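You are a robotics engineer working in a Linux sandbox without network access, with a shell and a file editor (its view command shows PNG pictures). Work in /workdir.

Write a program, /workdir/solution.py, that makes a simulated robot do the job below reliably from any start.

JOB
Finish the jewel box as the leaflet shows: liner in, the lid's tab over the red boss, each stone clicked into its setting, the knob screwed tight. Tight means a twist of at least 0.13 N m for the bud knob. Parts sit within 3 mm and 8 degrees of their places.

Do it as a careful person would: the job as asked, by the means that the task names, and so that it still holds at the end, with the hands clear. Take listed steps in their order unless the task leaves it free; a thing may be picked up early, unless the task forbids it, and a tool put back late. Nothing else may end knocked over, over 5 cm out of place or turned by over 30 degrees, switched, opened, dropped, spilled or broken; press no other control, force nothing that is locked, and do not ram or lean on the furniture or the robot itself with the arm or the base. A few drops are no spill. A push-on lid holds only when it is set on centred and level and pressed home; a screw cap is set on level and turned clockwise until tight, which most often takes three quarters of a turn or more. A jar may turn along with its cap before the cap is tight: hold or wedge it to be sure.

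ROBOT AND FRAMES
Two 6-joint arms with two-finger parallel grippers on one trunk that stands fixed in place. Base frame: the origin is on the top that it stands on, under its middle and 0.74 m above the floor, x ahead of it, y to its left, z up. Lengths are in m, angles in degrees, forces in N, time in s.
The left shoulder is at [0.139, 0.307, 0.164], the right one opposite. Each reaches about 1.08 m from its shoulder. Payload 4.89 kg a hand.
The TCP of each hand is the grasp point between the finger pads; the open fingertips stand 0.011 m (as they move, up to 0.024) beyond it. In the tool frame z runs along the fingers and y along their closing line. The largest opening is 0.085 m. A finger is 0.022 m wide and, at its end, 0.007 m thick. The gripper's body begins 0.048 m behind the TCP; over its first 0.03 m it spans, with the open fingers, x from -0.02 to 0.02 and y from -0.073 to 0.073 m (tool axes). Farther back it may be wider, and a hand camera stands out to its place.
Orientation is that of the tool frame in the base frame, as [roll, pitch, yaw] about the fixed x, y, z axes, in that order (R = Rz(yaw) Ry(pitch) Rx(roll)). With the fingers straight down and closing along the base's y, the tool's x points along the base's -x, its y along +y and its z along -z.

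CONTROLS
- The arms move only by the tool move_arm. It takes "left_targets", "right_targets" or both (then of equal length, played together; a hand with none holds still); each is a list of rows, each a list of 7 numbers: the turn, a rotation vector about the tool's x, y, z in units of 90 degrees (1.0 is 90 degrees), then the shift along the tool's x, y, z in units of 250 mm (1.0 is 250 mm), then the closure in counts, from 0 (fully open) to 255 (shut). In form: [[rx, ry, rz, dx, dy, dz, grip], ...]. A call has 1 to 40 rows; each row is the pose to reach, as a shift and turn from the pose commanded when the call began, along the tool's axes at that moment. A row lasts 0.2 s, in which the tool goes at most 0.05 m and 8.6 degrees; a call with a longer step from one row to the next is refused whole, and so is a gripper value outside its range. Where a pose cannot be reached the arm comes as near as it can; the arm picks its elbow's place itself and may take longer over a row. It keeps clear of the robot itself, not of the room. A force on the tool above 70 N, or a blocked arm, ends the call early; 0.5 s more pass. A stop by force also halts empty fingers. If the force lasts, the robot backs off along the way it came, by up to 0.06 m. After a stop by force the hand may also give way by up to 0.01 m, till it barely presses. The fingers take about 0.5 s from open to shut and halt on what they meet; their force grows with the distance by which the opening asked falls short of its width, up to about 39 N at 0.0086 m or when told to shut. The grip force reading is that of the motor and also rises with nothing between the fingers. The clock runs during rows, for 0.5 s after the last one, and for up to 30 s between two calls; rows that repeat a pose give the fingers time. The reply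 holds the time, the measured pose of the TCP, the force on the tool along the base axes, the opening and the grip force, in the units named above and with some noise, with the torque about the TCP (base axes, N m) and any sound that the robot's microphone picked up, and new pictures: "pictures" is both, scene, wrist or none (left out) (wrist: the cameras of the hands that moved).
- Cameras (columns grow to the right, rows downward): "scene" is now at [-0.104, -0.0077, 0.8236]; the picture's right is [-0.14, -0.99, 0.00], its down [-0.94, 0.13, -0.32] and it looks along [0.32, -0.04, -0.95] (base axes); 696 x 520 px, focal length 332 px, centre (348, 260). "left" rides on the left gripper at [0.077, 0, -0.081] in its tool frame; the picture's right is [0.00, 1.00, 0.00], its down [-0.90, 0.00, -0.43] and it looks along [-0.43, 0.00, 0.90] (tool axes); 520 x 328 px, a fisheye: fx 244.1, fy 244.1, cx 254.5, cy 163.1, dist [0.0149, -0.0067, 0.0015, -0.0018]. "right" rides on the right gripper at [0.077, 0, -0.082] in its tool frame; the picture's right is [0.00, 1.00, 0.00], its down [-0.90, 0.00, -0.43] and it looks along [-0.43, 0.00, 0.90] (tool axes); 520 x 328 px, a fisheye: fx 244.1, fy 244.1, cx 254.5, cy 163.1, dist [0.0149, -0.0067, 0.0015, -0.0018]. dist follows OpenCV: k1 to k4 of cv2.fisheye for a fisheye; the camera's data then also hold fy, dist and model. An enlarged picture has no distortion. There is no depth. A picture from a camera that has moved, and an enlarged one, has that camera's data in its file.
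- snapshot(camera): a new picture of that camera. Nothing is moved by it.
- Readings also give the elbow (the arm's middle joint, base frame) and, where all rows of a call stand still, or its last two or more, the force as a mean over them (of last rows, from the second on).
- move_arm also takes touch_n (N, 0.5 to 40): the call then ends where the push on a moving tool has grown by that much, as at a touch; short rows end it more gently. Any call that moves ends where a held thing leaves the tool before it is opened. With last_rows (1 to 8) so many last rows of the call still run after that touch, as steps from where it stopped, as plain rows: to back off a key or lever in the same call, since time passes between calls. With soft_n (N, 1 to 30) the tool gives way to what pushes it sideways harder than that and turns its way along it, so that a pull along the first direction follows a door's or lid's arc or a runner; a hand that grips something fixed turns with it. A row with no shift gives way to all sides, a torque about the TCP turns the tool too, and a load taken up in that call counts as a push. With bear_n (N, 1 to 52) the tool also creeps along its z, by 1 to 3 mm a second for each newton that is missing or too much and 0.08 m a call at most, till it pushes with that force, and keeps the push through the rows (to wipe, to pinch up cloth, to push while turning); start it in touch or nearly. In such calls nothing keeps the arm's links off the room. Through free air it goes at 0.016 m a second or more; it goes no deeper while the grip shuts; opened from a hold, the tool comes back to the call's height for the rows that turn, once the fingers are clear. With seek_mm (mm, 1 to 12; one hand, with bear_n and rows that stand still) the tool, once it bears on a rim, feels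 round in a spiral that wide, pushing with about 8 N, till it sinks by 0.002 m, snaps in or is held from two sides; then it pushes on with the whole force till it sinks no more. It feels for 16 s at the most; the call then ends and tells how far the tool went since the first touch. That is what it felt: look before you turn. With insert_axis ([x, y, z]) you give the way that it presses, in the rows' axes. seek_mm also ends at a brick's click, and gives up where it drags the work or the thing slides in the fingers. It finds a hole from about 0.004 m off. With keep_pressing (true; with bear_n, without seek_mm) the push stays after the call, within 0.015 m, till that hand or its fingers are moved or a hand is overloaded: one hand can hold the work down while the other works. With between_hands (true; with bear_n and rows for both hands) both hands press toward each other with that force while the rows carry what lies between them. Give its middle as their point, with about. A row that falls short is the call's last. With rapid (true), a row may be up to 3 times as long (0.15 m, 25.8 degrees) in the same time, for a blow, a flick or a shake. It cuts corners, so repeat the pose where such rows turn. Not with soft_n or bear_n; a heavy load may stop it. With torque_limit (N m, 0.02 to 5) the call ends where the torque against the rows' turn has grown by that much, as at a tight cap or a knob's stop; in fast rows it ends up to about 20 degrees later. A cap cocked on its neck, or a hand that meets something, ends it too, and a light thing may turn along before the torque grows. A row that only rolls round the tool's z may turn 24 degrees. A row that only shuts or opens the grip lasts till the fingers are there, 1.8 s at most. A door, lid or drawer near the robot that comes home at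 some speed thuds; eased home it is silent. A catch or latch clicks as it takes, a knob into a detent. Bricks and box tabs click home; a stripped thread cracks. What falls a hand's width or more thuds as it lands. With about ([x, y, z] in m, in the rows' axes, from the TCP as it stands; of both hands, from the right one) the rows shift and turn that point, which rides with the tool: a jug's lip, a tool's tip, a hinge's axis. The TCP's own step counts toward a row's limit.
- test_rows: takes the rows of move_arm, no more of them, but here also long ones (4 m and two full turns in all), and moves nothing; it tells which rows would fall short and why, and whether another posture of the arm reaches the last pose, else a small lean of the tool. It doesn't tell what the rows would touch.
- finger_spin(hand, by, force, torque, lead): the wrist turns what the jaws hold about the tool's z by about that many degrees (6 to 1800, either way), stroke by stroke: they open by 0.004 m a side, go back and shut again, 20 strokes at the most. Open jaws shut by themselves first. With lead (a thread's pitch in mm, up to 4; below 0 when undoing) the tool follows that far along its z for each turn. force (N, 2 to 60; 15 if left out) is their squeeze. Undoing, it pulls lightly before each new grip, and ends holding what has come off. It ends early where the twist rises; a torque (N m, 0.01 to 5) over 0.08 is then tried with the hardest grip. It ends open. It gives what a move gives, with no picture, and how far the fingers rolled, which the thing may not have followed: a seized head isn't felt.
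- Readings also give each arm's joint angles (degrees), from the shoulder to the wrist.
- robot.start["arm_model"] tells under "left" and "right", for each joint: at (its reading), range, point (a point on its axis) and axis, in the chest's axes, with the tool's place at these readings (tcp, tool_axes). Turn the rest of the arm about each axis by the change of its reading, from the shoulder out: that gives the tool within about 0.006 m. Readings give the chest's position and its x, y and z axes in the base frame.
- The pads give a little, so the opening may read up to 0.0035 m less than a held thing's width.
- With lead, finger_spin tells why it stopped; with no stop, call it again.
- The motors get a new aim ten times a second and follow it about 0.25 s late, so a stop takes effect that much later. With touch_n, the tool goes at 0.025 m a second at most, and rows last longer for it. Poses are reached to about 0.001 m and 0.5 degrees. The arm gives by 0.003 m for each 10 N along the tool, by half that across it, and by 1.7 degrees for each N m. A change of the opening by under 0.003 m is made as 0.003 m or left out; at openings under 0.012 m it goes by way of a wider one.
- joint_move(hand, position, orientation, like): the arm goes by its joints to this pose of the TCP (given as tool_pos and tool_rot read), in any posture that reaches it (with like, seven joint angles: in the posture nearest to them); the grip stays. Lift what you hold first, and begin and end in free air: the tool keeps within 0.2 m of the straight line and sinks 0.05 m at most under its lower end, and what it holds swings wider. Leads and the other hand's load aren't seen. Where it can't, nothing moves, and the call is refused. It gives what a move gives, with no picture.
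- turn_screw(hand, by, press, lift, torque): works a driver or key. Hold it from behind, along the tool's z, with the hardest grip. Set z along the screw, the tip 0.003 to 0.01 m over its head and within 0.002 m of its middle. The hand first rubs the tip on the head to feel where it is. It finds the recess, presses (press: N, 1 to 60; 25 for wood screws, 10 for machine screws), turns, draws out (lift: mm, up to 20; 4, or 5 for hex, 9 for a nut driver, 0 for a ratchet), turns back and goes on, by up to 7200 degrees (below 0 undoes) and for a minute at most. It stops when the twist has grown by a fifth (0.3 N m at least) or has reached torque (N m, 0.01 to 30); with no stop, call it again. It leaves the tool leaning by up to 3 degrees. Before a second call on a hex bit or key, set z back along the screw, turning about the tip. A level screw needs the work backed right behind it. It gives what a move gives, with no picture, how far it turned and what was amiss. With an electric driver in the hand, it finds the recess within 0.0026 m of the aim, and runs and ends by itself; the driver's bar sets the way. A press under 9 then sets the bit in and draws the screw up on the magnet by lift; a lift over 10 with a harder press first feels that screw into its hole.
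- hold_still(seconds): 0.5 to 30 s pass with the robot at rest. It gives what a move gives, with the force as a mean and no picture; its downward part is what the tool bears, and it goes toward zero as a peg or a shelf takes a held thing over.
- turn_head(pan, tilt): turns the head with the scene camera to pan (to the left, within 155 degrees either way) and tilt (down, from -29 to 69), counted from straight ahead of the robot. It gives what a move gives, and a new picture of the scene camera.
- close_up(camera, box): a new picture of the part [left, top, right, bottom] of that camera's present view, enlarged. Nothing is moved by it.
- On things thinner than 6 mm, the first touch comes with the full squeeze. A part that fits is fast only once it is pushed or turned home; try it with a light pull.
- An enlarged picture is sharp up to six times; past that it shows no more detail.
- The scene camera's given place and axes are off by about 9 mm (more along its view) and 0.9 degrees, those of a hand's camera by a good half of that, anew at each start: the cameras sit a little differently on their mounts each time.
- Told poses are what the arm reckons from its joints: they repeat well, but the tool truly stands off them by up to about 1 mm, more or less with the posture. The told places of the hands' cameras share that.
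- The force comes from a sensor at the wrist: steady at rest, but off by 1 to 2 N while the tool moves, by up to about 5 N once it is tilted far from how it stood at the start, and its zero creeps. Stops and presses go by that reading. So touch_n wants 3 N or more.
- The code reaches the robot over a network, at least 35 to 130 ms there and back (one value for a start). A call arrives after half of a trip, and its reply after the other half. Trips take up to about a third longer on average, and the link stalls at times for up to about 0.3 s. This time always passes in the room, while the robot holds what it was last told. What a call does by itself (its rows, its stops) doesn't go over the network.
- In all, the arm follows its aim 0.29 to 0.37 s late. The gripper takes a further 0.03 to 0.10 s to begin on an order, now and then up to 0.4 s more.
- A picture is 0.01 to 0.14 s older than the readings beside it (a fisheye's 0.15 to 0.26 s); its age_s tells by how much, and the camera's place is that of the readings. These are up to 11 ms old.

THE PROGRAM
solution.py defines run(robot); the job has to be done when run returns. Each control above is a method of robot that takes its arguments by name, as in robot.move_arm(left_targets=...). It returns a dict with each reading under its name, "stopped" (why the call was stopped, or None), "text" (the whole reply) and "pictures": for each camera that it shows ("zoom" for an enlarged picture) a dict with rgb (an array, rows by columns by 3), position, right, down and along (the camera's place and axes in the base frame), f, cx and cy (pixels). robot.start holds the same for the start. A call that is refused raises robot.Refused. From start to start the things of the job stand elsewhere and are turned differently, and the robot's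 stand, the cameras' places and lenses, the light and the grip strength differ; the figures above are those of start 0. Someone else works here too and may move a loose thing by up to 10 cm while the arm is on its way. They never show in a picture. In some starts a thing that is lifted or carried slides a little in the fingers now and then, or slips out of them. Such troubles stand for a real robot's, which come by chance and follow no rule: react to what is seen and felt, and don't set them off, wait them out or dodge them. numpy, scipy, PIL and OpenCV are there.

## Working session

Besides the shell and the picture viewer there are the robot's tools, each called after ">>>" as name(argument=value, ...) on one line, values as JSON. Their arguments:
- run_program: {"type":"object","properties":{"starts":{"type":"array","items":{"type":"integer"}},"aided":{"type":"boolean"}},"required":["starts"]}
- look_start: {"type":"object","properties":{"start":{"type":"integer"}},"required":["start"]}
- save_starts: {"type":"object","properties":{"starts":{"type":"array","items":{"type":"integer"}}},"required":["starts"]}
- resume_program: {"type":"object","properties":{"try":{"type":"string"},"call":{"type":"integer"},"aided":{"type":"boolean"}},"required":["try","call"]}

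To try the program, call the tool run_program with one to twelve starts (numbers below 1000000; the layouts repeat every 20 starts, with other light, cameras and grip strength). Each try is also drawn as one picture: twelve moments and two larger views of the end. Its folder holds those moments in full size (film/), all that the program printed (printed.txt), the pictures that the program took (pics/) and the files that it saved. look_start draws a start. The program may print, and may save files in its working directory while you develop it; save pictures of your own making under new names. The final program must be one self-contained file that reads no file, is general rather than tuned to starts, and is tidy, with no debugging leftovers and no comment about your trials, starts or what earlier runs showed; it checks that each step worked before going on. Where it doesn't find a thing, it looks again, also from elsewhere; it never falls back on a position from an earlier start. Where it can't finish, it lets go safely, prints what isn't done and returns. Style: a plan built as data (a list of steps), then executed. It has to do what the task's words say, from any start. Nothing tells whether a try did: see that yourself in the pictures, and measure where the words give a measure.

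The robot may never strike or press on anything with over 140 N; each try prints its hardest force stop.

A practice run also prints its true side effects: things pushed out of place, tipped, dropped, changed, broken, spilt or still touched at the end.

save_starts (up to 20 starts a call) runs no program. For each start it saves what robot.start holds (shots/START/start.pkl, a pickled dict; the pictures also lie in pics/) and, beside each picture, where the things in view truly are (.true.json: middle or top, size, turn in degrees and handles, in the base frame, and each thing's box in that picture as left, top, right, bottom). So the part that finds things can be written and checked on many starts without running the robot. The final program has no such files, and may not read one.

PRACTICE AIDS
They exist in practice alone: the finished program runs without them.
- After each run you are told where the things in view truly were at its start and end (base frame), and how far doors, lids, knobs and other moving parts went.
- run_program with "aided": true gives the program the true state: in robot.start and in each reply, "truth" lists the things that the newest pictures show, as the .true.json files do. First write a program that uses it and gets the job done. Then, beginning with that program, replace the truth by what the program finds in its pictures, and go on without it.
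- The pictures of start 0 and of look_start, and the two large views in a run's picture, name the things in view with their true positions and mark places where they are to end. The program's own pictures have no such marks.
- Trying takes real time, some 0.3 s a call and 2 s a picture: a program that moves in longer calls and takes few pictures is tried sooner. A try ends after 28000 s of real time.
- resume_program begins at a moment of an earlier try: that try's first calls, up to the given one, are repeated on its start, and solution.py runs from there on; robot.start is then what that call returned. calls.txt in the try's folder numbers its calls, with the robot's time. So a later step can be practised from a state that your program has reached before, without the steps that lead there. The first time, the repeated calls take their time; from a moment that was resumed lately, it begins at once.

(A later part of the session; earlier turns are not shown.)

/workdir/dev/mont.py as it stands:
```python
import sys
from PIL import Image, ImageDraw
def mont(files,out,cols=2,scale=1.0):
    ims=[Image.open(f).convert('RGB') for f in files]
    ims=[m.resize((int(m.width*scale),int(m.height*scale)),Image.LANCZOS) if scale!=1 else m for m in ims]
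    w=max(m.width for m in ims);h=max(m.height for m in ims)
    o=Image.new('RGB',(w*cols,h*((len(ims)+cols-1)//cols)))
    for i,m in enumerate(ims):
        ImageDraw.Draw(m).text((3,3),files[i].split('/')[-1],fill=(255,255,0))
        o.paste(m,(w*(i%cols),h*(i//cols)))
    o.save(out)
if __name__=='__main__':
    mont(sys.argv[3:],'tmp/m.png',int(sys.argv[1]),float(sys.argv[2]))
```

View /workdir/tmp/m1.png

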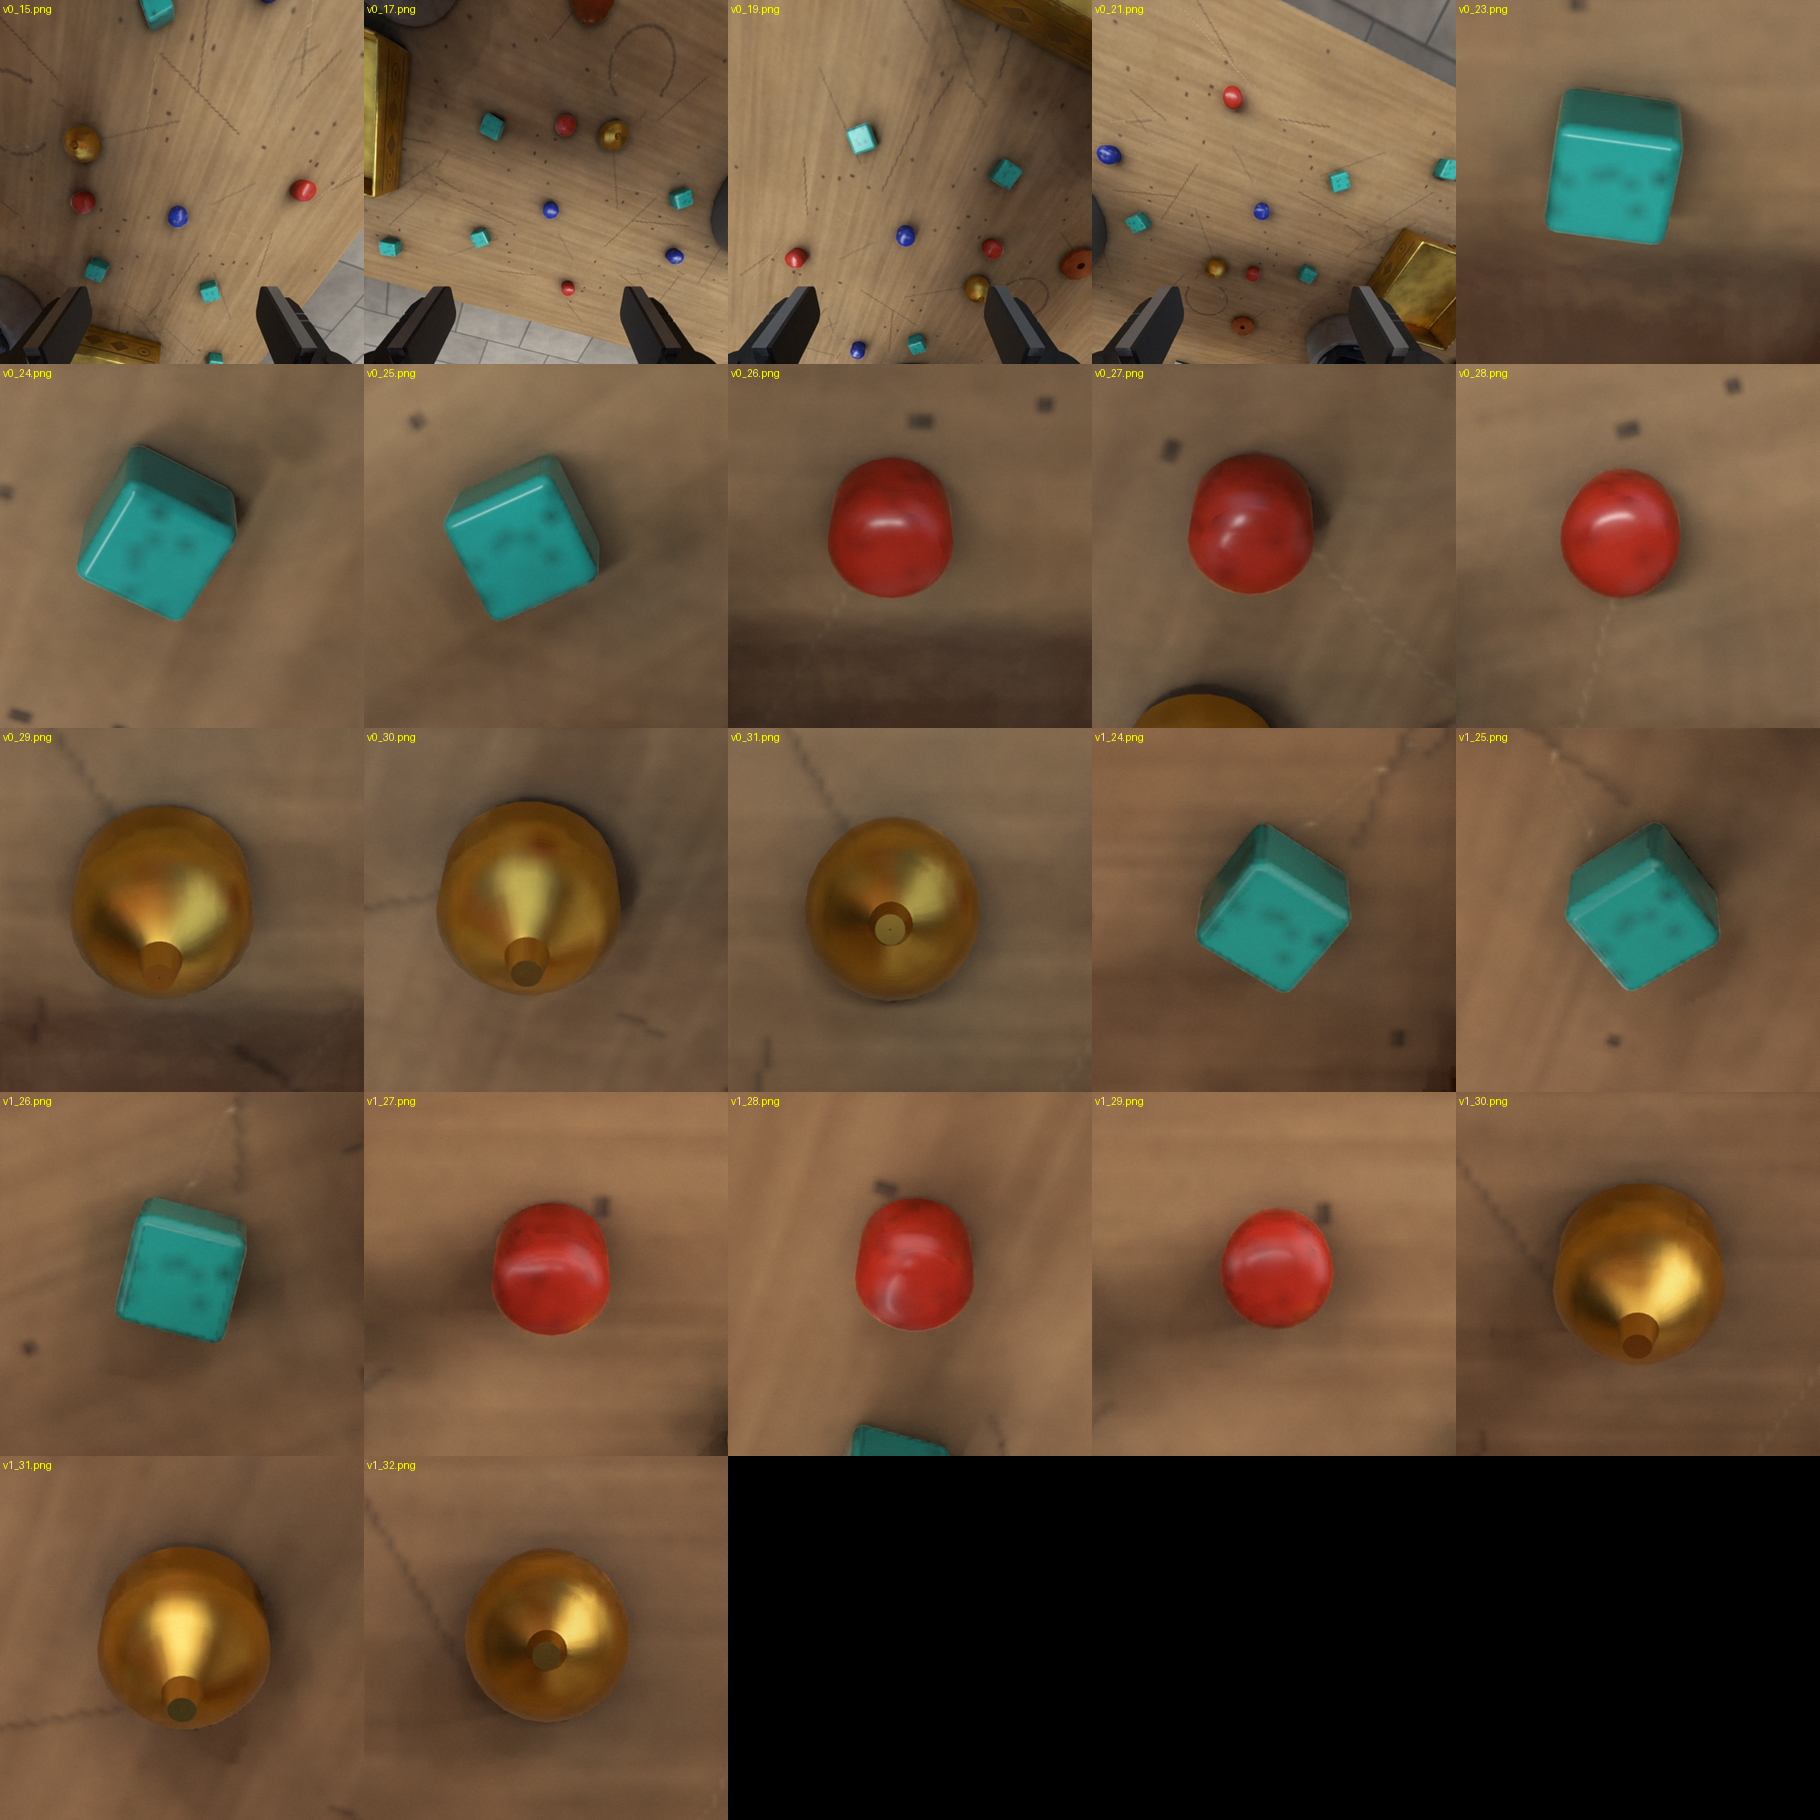

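View /workdir/tmp/m.png

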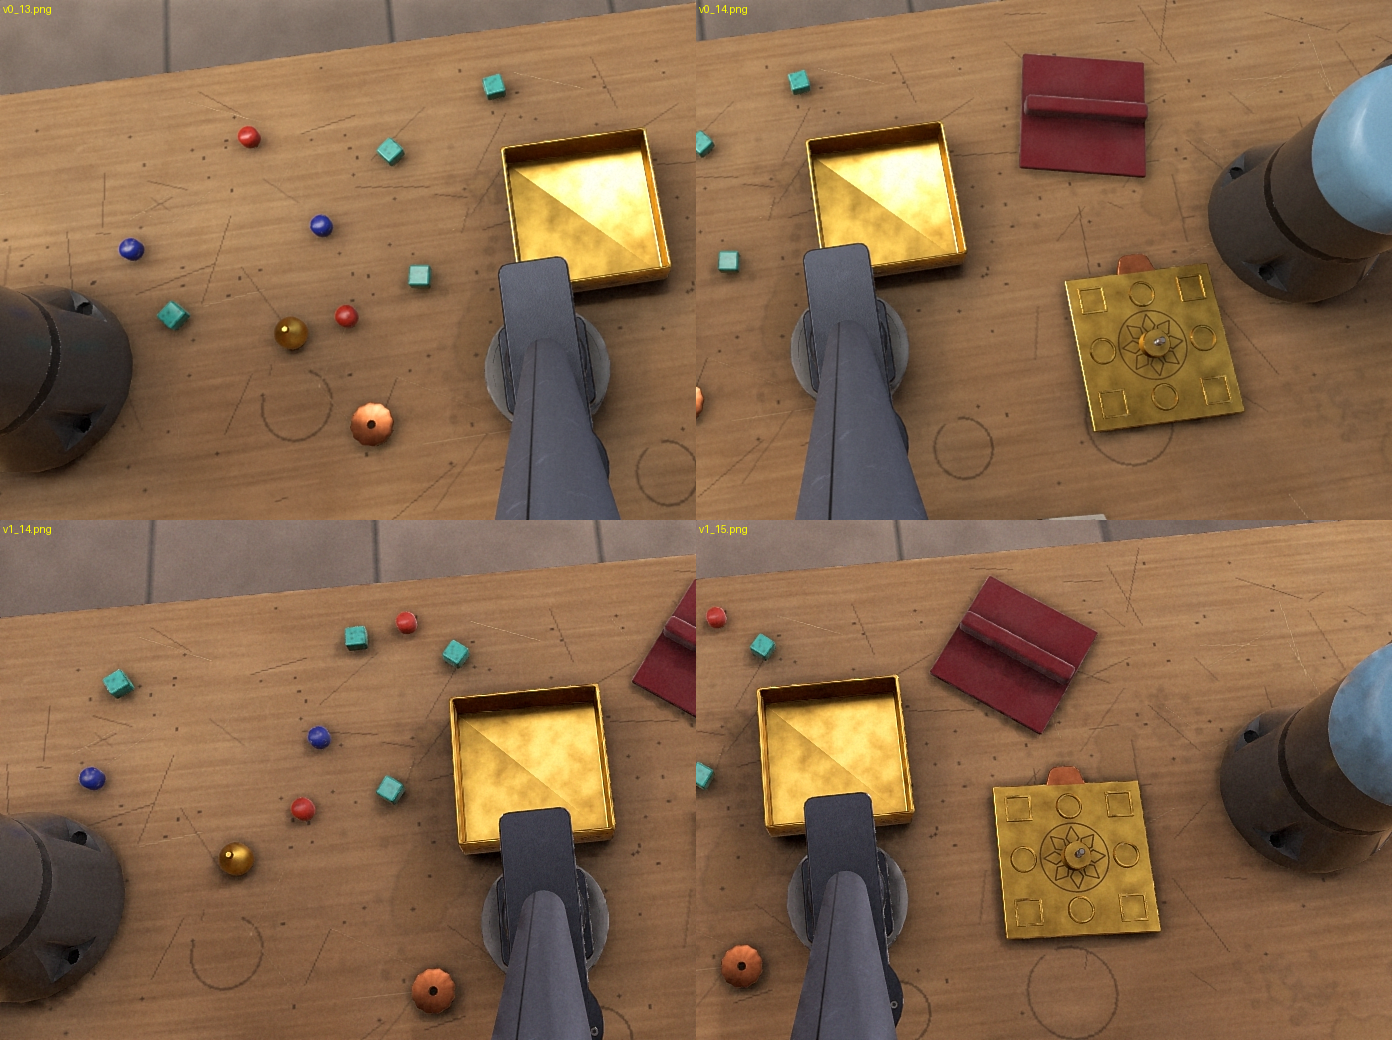

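```bash
cd /workdir; cat > dev/cal0.py <<'E'
import pickle, numpy as np, cv2, time, itertools
from scipy.spatial.transform import Rotation
from scipy.optimize import least_squares
class View:
    def __init__(s,pic,fix=np.zeros(6)):
        s.pic=pic; s.rgb=pic['rgb']
        axes=np.column_stack([pic['right'],pic['down'],pic['along']])
        s.eye=np.array(pic['position'])+axes@fix[3:]
        s.axes=axes@Rotation.from_rotvec(fix[:3]).as_matrix()
        s.f=pic['f']; s.mid=np.array([pic['cx'],pic['cy']])
    def pixel(s,P):
        c=(np.asarray(P)-s.eye)@s.axes
        return s.mid+s.f*c[...,:2]/np.maximum(c[...,2:],1e-3)
    def level(s,uv,z=0.0):
        d=np.concatenate([(np.asarray(uv)-s.mid)/s.f,np.ones(np.shape(uv)[:-1]+(1,))],-1)@s.axes.T
        return s.eye+d*((z-s.eye[2])/d[...,2])[...,None]
    def sample(s,img,P,off=0.0):
        uv=(s.pixel(P)-off).astype(np.float32)
        return cv2.remap(img,uv[...,0],uv[...,1],cv2.INTER_LINEAR,borderValue=0)
def grid(c,half,step,z=0.0):
    t=np.arange(-half,half,step)
    x,y=np.meshgrid(c[0]+t,c[1]+t,indexing='ij')
    return np.stack([x,y,x*0+z],-1)
if __name__=='__main__':
  for st in (0,1):
    V=pickle.load(open(f'runs/015_start{st}/views.pkl','rb'))
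    for v in V:
        if v['hand']!='scene' and v['tag'] in('cal','wide','lid'):
            p=v['pic'];R=v['pose'][1]; A=R.T@np.column_stack([p['right'],p['down'],p['along']])
            print(v['hand'],v['tag'],p['right'],np.round(R.T@(p['position']-v['pose'][0]),4),np.round(A.ravel(),4))
E
python3 dev/cal0.py | head -30; cat runs/015_start0/pics/*zoom*.json | head -c 700
```

```text
left cal [-0.94    0.3411 -0.0028] [ 0.0778 -0.001  -0.082 ] [-8.000e-04 -9.027e-01 -4.303e-01  1.000e+00 -1.000e-03  3.000e-04
 -7.000e-04 -4.303e-01  9.027e-01]
left cal [0.3457 0.9384 0.0031] [ 0.0758 -0.0009 -0.0816] [-4.0000e-04 -9.0330e-01 -4.2900e-01  1.0001e+00 -0.0000e+00 -5.0000e-04
  4.0000e-04 -4.2910e-01  9.0330e-01]
left cal [ 0.9401 -0.3407 -0.0036] [ 0.0759  0.0008 -0.0821] [-4.000e-04 -9.027e-01 -4.305e-01  9.999e-01 -3.000e-04 -2.000e-04
  1.000e-04 -4.304e-01  9.026e-01]
left cal [-0.3433 -0.9392  0.0035] [ 0.0778  0.0011 -0.0818] [ 4.000e-04 -9.022e-01 -4.313e-01  1.000e+00  2.000e-04  1.000e-04
 -0.000e+00 -4.312e-01  9.023e-01]
left wide [ 0.0018 -1.     -0.0018] [ 0.0776  0.0013 -0.0816] [ 1.000e-04 -9.025e-01 -4.307e-01  1.000e+00  1.000e-04  0.000e+00
  1.000e-04 -4.307e-01  9.025e-01]
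left wide [ 0.0019 -1.     -0.0017] [ 0.0776  0.0013 -0.0817] [ 2.000e-04 -9.025e-01 -4.307e-01  1.000e+00  2.000e-04  1.000e-04
 -0.000e+00 -4.307e-01  9.025e-01]
left lid [-0.0188 -0.9998 -0.003 ] [ 0.0778  0.0015 -0.0817] [ 4.000e-04 -9.020e-01 -4.317e-01  1.000e+00  1.000e-04  6.000e-04
 -5.000e-04 -4.316e-01  9.020e-01]
left lid [-0.0189 -0.9998 -0.003 ] [ 0.0779  0.0016 -0.0817] [ 3.000e-04 -9.020e-01 -4.318e-01  1.000e+00  1.000e-04  6.000e-04
 -5.000e-04 -4.317e-01  9.020e-01]
left lid [ 0.934  -0.3572 -0.001 ] [ 0.0761  0.0007 -0.0817] [-5.000e-04 -9.024e-01 -4.309e-01  1.000e+00  0.000e+00 -1.200e-03
  1.000e-03 -4.310e-01  9.024e-01]
right cal [ 0.9391  0.3437 -0.0063] [ 0.077  -0.0004 -0.0816] [ 0.000e+00 -9.030e-01 -4.296e-01  1.000e+00  5.000e-04 -1.000e-03
  1.100e-03 -4.296e-01  9.031e-01]
right wide [ 0.9391  0.3438 -0.0062] [ 0.0771 -0.0005 -0.0816] [ 1.0000e-04 -9.0310e-01 -4.2950e-01  1.0001e+00  5.0000e-04 -9.0000e-04
  1.0000e-03 -4.2940e-01  9.0320e-01]
right cal [-3.394e-01  9.407e-01 -9.000e-04] [ 0.077   0.0006 -0.0814] [-1.1000e-03 -9.0300e-01 -4.2960e-01  1.0001e+00 -6.0000e-04 -1.3000e-03
  9.0000e-04 -4.2970e-01  9.0300e-01]
right wide [-0.3392  0.9407 -0.001 ] [ 0.077   0.0006 -0.0814] [-1.200e-03 -9.030e-01 -4.296e-01  1.000e+00 -7.000e-04 -1.400e-03
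  1.000e-03 -4.297e-01  9.030e-01]
right cal [-0.9392 -0.3434  0.003 ] [ 0.0767  0.0003 -0.0815] [-3.000e-04 -9.029e-01 -4.299e-01  1.000e+00 -7.000e-04  1.000e-03
 -1.300e-03 -4.299e-01  9.029e-01]
right wide [-0.9392 -0.3433  0.003 ] [ 0.0767  0.0003 -0.0815] [-4.000e-04 -9.028e-01 -4.299e-01  1.000e+00 -8.000e-04  1.000e-03
 -1.300e-03 -4.299e-01  9.029e-01]
{"position": [0.186, 0.0365, 0.2017], "right": [-0.94, 0.3411, -0.0028], "down": [0.3076, 0.8511, 0.4256], "along": [0.1475, 0.3992, -0.9049], "f": 318.7, "cx": 258.7, "cy": 347.2, "age_s": 0.219}{"position": [0.1378, 0.1349, 0.2522], "right": [0.3457, 0.9384, 0.0031], "down": [0.8465, -0.3131, 0.4307], "along": [0.405, -0.1462, -0.9025], "f": 318.7, "cx": 258.7, "cy": 347.2, "age_s": 0.19}{"position": [0.2366, 0.1808, 0.202], "right": [0.9401, -0.3407, -0.0036], "down": [-0.3061, -0.8492, 0.4304], "along": [-0.1497, -0.4036, -0.9026], "f": 318.7, "cx": 258.7, "cy": 347.2, "age_s": 0.195}{"position": [0.2829, 0.0828, 0.2516], "right": [-0.3433, -0.9392, 0.0035], "down": [-0.8461, 0.311, 0.43
```

```bash
cd /workdir; cat > dev/cal1.py <<'E'
import pickle, numpy as np, cv2, time, itertools,sys
from scipy.spatial.transform import Rotation
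from scipy.optimize import least_squares
MOUNT=np.array([0.077,0,-0.0817])
MODE=sys.argv[1] if len(sys.argv)>1 else 'tcp'
class View:
    def __init__(s,v,fix=np.zeros(6)):
        pic=v['pic']; s.rgb=pic['rgb']
        axes=np.column_stack([pic['right'],pic['down'],pic['along']])
        p,R=v['pose']
        s.eye=(p+R@MOUNT if MODE=='tcp' else np.array(pic['position']))+R@fix[3:6]
        s.axes=axes@Rotation.from_rotvec(fix[:3]).as_matrix()
        s.f=pic['f']; s.mid=np.array([pic['cx'],pic['cy']])
        if len(fix)>6: s.f=s.f*(1+fix[8]); s.tilt=fix[6:8]
        else: s.tilt=np.zeros(2)
    def pixel(s,P):
        c=(np.asarray(P)-s.eye)@s.axes
        return s.mid+s.f*c[...,:2]/np.maximum(c[...,2:],1e-3)
    def level(s,uv,z=0.0,c=np.zeros(2)):
        d=np.concatenate([(np.asarray(uv)-s.mid)/s.f,np.ones(np.shape(uv)[:-1]+(1,))],-1)@s.axes.T
        n=np.r_[s.tilt,1]
        return s.eye+d*((z-(s.eye-np.r_[c,0])@n)/(d@n))[...,None]
    def sample(s,img,P,off=0.0):
        uv=(s.pixel(P)-off).astype(np.float32)
        return cv2.remap(img,uv[...,0],uv[...,1],cv2.INTER_LINEAR,borderValue=0)
def grid(c,half,step,z=0.0):
    t=np.arange(-half,half,step)
    x,y=np.meshgrid(c[0]+t,c[1]+t,indexing='ij')
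    return np.stack([x,y,x*0+z],-1)
def chroma(rgb):
    L=np.log(cv2.GaussianBlur(rgb.astype(np.float32),(0,0),1)+6)
    return np.stack([L[...,0]-L[...,1],L[...,1]-L[...,2]],-1),L.mean(-1)
def wood_mask(rgb):
    c,_=chroma(rgb); m=np.median(c.reshape(-1,2),0)
    return (np.linalg.norm(c-m,axis=-1)<0.16)
OFF=0.5
def calibrate(raw,extra=True):
    fix=np.zeros(9); c=np.mean([v['pose'][0][:2] for v in raw],0)
    step=0.0005; G=grid(c,0.14,step)
    pre=[]
    for v in raw:
        g=np.log(v['pic']['rgb'].astype(np.float32).mean(-1)+6)
        pre.append((g,cv2.erode(wood_mask(v['pic']['rgb']).astype(np.uint8),np.ones((3,3)),borderValue=0).astype(np.float32)))
    for reach in (36,6):
        views=[View(v,fix) for v in raw]; maps=[]
        for w,(g,m) in zip(views,pre):
            o=w.sample(g,G,OFF); k=(w.sample(cv2.morphologyEx(m,cv2.MORPH_CLOSE,np.ones((7,7)),borderValue=0),G,OFF)>0.99).astype(np.float32)
            hp=(cv2.GaussianBlur(o*k,(0,0),1.2)/(cv2.GaussianBlur(k,(0,0),1.2)+1e-6)-cv2.GaussianBlur(o*k,(0,0),4)/(cv2.GaussianBlur(k,(0,0),4)+1e-6))
            k=cv2.erode(k,np.ones((7,7)))
            maps.append((hp*k,k))
        pairs=[];h=20 if reach>10 else 14
        for i,j in itertools.combinations(range(len(raw)),2):
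            (A,ka),(B,kb)=maps[i],maps[j]
            ok=(cv2.blur(ka*kb,(2*h+1,2*h+1))>0.85).astype(np.uint8); e=h+reach; ok[:e]=ok[-e:]=0; ok[:,:e]=ok[:,-e:]=0
            pts=cv2.goodFeaturesToTrack(A,60,0.02,16,mask=ok,blockSize=9)
            for b,a in ([] if pts is None else pts[:,0].astype(int)):
                s=cv2.matchTemplate(B[a-e:a+e+1,b-e:b+e+1],A[a-h:a+h+1,b-h:b+h+1],cv2.TM_CCOEFF_NORMED)
                u,w=np.unravel_index(s.argmax(),s.shape)
                if s[u,w]<0.7 or not(0<u<2*reach and 0<w<2*reach): continue
                du=0.5*(s[u-1,w]-s[u+1,w])/(s[u-1,w]-2*s[u,w]+s[u+1,w]); dw=0.5*(s[u,w-1]-s[u,w+1])/(s[u,w-1]-2*s[u,w]+s[u,w+1])
                pairs.append((i,j,views[i].pixel(G[a,b]),views[j].pixel(G[a,b]+step*np.array([u+du-reach,w+dw-reach,0]))))
        I,J=np.array([p[:2] for p in pairs]).T; U=np.array([p[2] for p in pairs]); W=np.array([p[3] for p in pairs])
        sig=np.r_[[0.01]*3,[0.005]*3,([0.003]*2+[0.005]) if extra else [1e-7]*3]
        def res(x):
            vs=[View(v,x) for v in raw]; n=np.arange(len(I))
            a=np.array([w.level(U,c=c) for w in vs])[I,n]; b=np.array([w.level(W,c=c) for w in vs])[J,n]
            return np.r_[(a-b)[:,:2].ravel(),x/sig*0.0002]
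        for fs in (0.002,0.0003):
            r=least_squares(res,fix,loss='cauchy',f_scale=fs,x_scale=sig); fix=r.x
        e=np.linalg.norm(r.fun[:-9].reshape(-1,2),axis=1)
        print(' n',len(pairs),'med %.3f'%(np.median(e)*1e3),'in',(e<0.0005).mean().round(2),np.degrees(fix[:3]).round(2),(fix[3:6]*1e3).round(2),np.degrees(fix[6:8]).round(2),fix[8].round(4))
    cv2.imwrite('tmp/hp.png',np.clip(np.hstack([m[0] for m in maps])*800+128,0,255))
    return fix
if __name__=='__main__':
  out={}
  for st in (0,1):
    V=pickle.load(open(f'runs/015_start{st}/views.pkl','rb'))
    for h in ('left','right'):
      for extra in (False,True):
        t=time.time(); print(st,h)
        out[st,h,extra]=calibrate([v for v in V if v['hand']==h and v['tag']=='cal'],extra)
  print(time.time()-t)
  pickle.dump(out,open('tmp/fix.pkl','wb'))
E
python3 dev/cal1.py cam; python3 dev/cal1.py tcp
```

```text
0 left
 n 326 med 0.175 in 0.99 [ 0.1   1.55 -3.67] [  3.11  -9.48 -12.06] [ 0. -0.] -0.0
 n 345 med 0.199 in 0.94 [ 0.1   1.36 -3.26] [  3.13  -8.87 -12.01] [ 0. -0.] -0.0
0 left
 n 326 med 0.131 in 0.99 [ 0.13  3.16 -7.  ] [  1.67 -14.67 -11.38] [ 0.19 -0.09] -0.0065
 n 344 med 0.131 in 0.99 [ 0.17  3.52 -7.73] [  1.14 -15.81 -11.2 ] [ 0.23 -0.08] -0.0077
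0 right
 n 303 med 0.106 in 0.99 [ 0.17 -0.2   0.27] [-2.53  4.35  3.02] [ 0. -0.] -0.0
 n 326 med 0.096 in 0.99 [ 0.18  0.05 -0.22] [-2.6   3.55  3.17] [ 0. -0.] -0.0
0 right
 n 303 med 0.096 in 1.0 [ 0.16 -0.12  0.1 ] [-2.52  4.1   3.11] [ 0.13 -0.01] -0.0008
 n 322 med 0.083 in 1.0 [ 0.17  0.14 -0.41] [-2.6   3.28  3.25] [0.11 0.  ] -0.0006
1 left
 n 252 med 0.208 in 0.94 [-0.11  1.79 -4.3 ] [  3.58  -5.05 -13.68] [ 0. -0.] 0.0
 n 314 med 0.185 in 0.91 [-0.11  1.62 -3.94] [  3.45  -4.51 -13.24] [ 0. -0.] 0.0
1 left
 n 252 med 0.189 in 0.96 [-0.13  1.91 -4.55] [  3.7   -5.48 -13.99] [ 0.18 -0.09] 0.0009
 n 306 med 0.170 in 0.94 [-0.13  1.95 -4.62] [  3.59  -5.58 -13.55] [ 0.13 -0.12] 0.0007
1 right
 n 319 med 0.170 in 0.96 [-0.37  0.69 -3.04] [ 4.73 -2.47 -3.03] [0. 0.] -0.0
 n 321 med 0.153 in 0.94 [-0.36  0.06 -1.77] [ 4.69 -0.34 -2.8 ] [0. 0.] -0.0
1 right
 n 319 med 0.164 in 0.96 [-0.37  0.5  -2.66] [ 4.66 -1.82 -2.8 ] [ 0.1  -0.01] -0.0009
 n 322 med 0.132 in 0.95 [-0.36 -0.14 -1.37] [ 4.6   0.32 -2.56] [ 0.12 -0.  ] -0.0011
0.5073888301849365
0 left
 n 322 med 0.188 in 0.98 [ 0.08  1.94 -4.24] [  3.27 -10.96 -13.52] [ 0. -0.] -0.0
 n 344 med 0.184 in 0.95 [ 0.09  1.83 -4.02] [  3.25 -10.62 -13.45] [ 0. -0.] -0.0
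0 left
 n 322 med 0.150 in 0.98 [ 0.1   3.04 -6.53] [  2.23 -14.51 -12.93] [ 0.17 -0.09] -0.0047
 n 344 med 0.148 in 0.99 [ 0.13  3.47 -7.47] [  1.7  -15.86 -12.67] [ 0.18 -0.1 ] -0.0052
0 right
 n 300 med 0.279 in 0.96 [ 0.22 -6.74 14.28] [-5.92 23.77  1.64] [0. 0.] -0.0
 n 331 med 0.251 in 0.93 [ 0.25 -7.04 14.93] [-6.22 24.62  1.36] [0. 0.] -0.0
0 right
 n 300 med 0.244 in 0.99 [ 0.21 -6.52 13.83] [-5.91 23.07  2.21] [0.13 0.  ] -0.004
 n 317 med 0.224 in 0.91 [ 0.25 -7.11 15.08] [-6.43 24.82  1.64] [0.08 0.01] -0.0026
1 left
 n 249 med 0.216 in 0.92 [-0.1   3.24 -7.49] [  2.95  -9.54 -14.13] [ 0. -0.] -0.0
 n 328 med 0.219 in 0.85 [-0.09  3.05 -7.08] [  2.85  -8.92 -13.77] [ 0. -0.] -0.0
1 left
 n 249 med 0.193 in 0.94 [-0.1   3.58 -8.16] [  2.51 -10.61 -13.64] [ 0.16 -0.08] -0.0032
 n 326 med 0.208 in 0.89 [-0.07  3.58 -8.19] [  1.93 -10.54 -12.6 ] [ 0.13 -0.06] -0.0053
1 right
 n 321 med 0.223 in 0.96 [ -0.6    9.98 -22.42] [ -1.77 -32.2   -1.87] [0. 0.] 0.0
 n 333 med 0.242 in 0.92 [ -0.51  10.06 -22.6 ] [ -2.56 -32.18  -0.91] [0. 0.] 0.0
1 right
 n 321 med 0.190 in 0.98 [ -0.59   9.13 -20.67] [ -0.31 -29.78  -2.67] [ 0.1  -0.01] 0.0059
 n 334 med 0.191 in 0.96 [ -0.57   8.64 -19.68] [  0.03 -28.16  -2.11] [0.15 0.02] 0.0058
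0.6436135768890381[ WARN:0@0.731] global loadsave.cpp:1063 imwrite_ Unsupported depth image for selected encoder is fallbacked to CV_8U.
[ WARN:0@0.664] global loadsave.cpp:1063 imwrite_ Unsupported depth image for selected encoder is fallbacked to CV_8U.
```

```bash
cd /workdir; ls runs/010_start1/pics runs/011_start1/pics runs/012_start1/pics | grep -v json | tr '\n' ' '; python3 dev/mont.py 5 0.7 $(ls runs/011_start1/pics/*.png | grep -v 000_ | head -14) $(ls runs/012_start1/pics/*.png | grep -v 000_ | head -6)
```

```text
runs/010_start1/pics: 000_left.png 000_right.png 000_scene.png 008_left.png 008_scene.png 009_left.png 009_scene.png 022_left.png 023_left.png 026_left.png 027_left.png 027_scene.png 029_left.png 029_scene.png 031_left.png 031_scene.png 033_left.png 034_zoom.png 035_left.png 037_zoom.png 038_left.png 040_left.png 044_left.png 044_scene.png 046_left.png 046_scene.png 049_left.png 049_scene.png 050_zoom.png  runs/011_start1/pics: 054_left.png 054_scene.png 058_zoom.png 063_zoom.png 069_zoom.png 071_zoom.png 081_zoom.png 084_zoom.png 089_zoom.png 095_zoom.png 097_zoom.png 107_zoom.png 111_zoom.png 116_zoom.png 123_zoom.png 125_zoom.png 129_zoom.png  runs/012_start1/pics: 145_zoom.png 149_zoom.png 154_zoom.png 156_zoom.png 
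```

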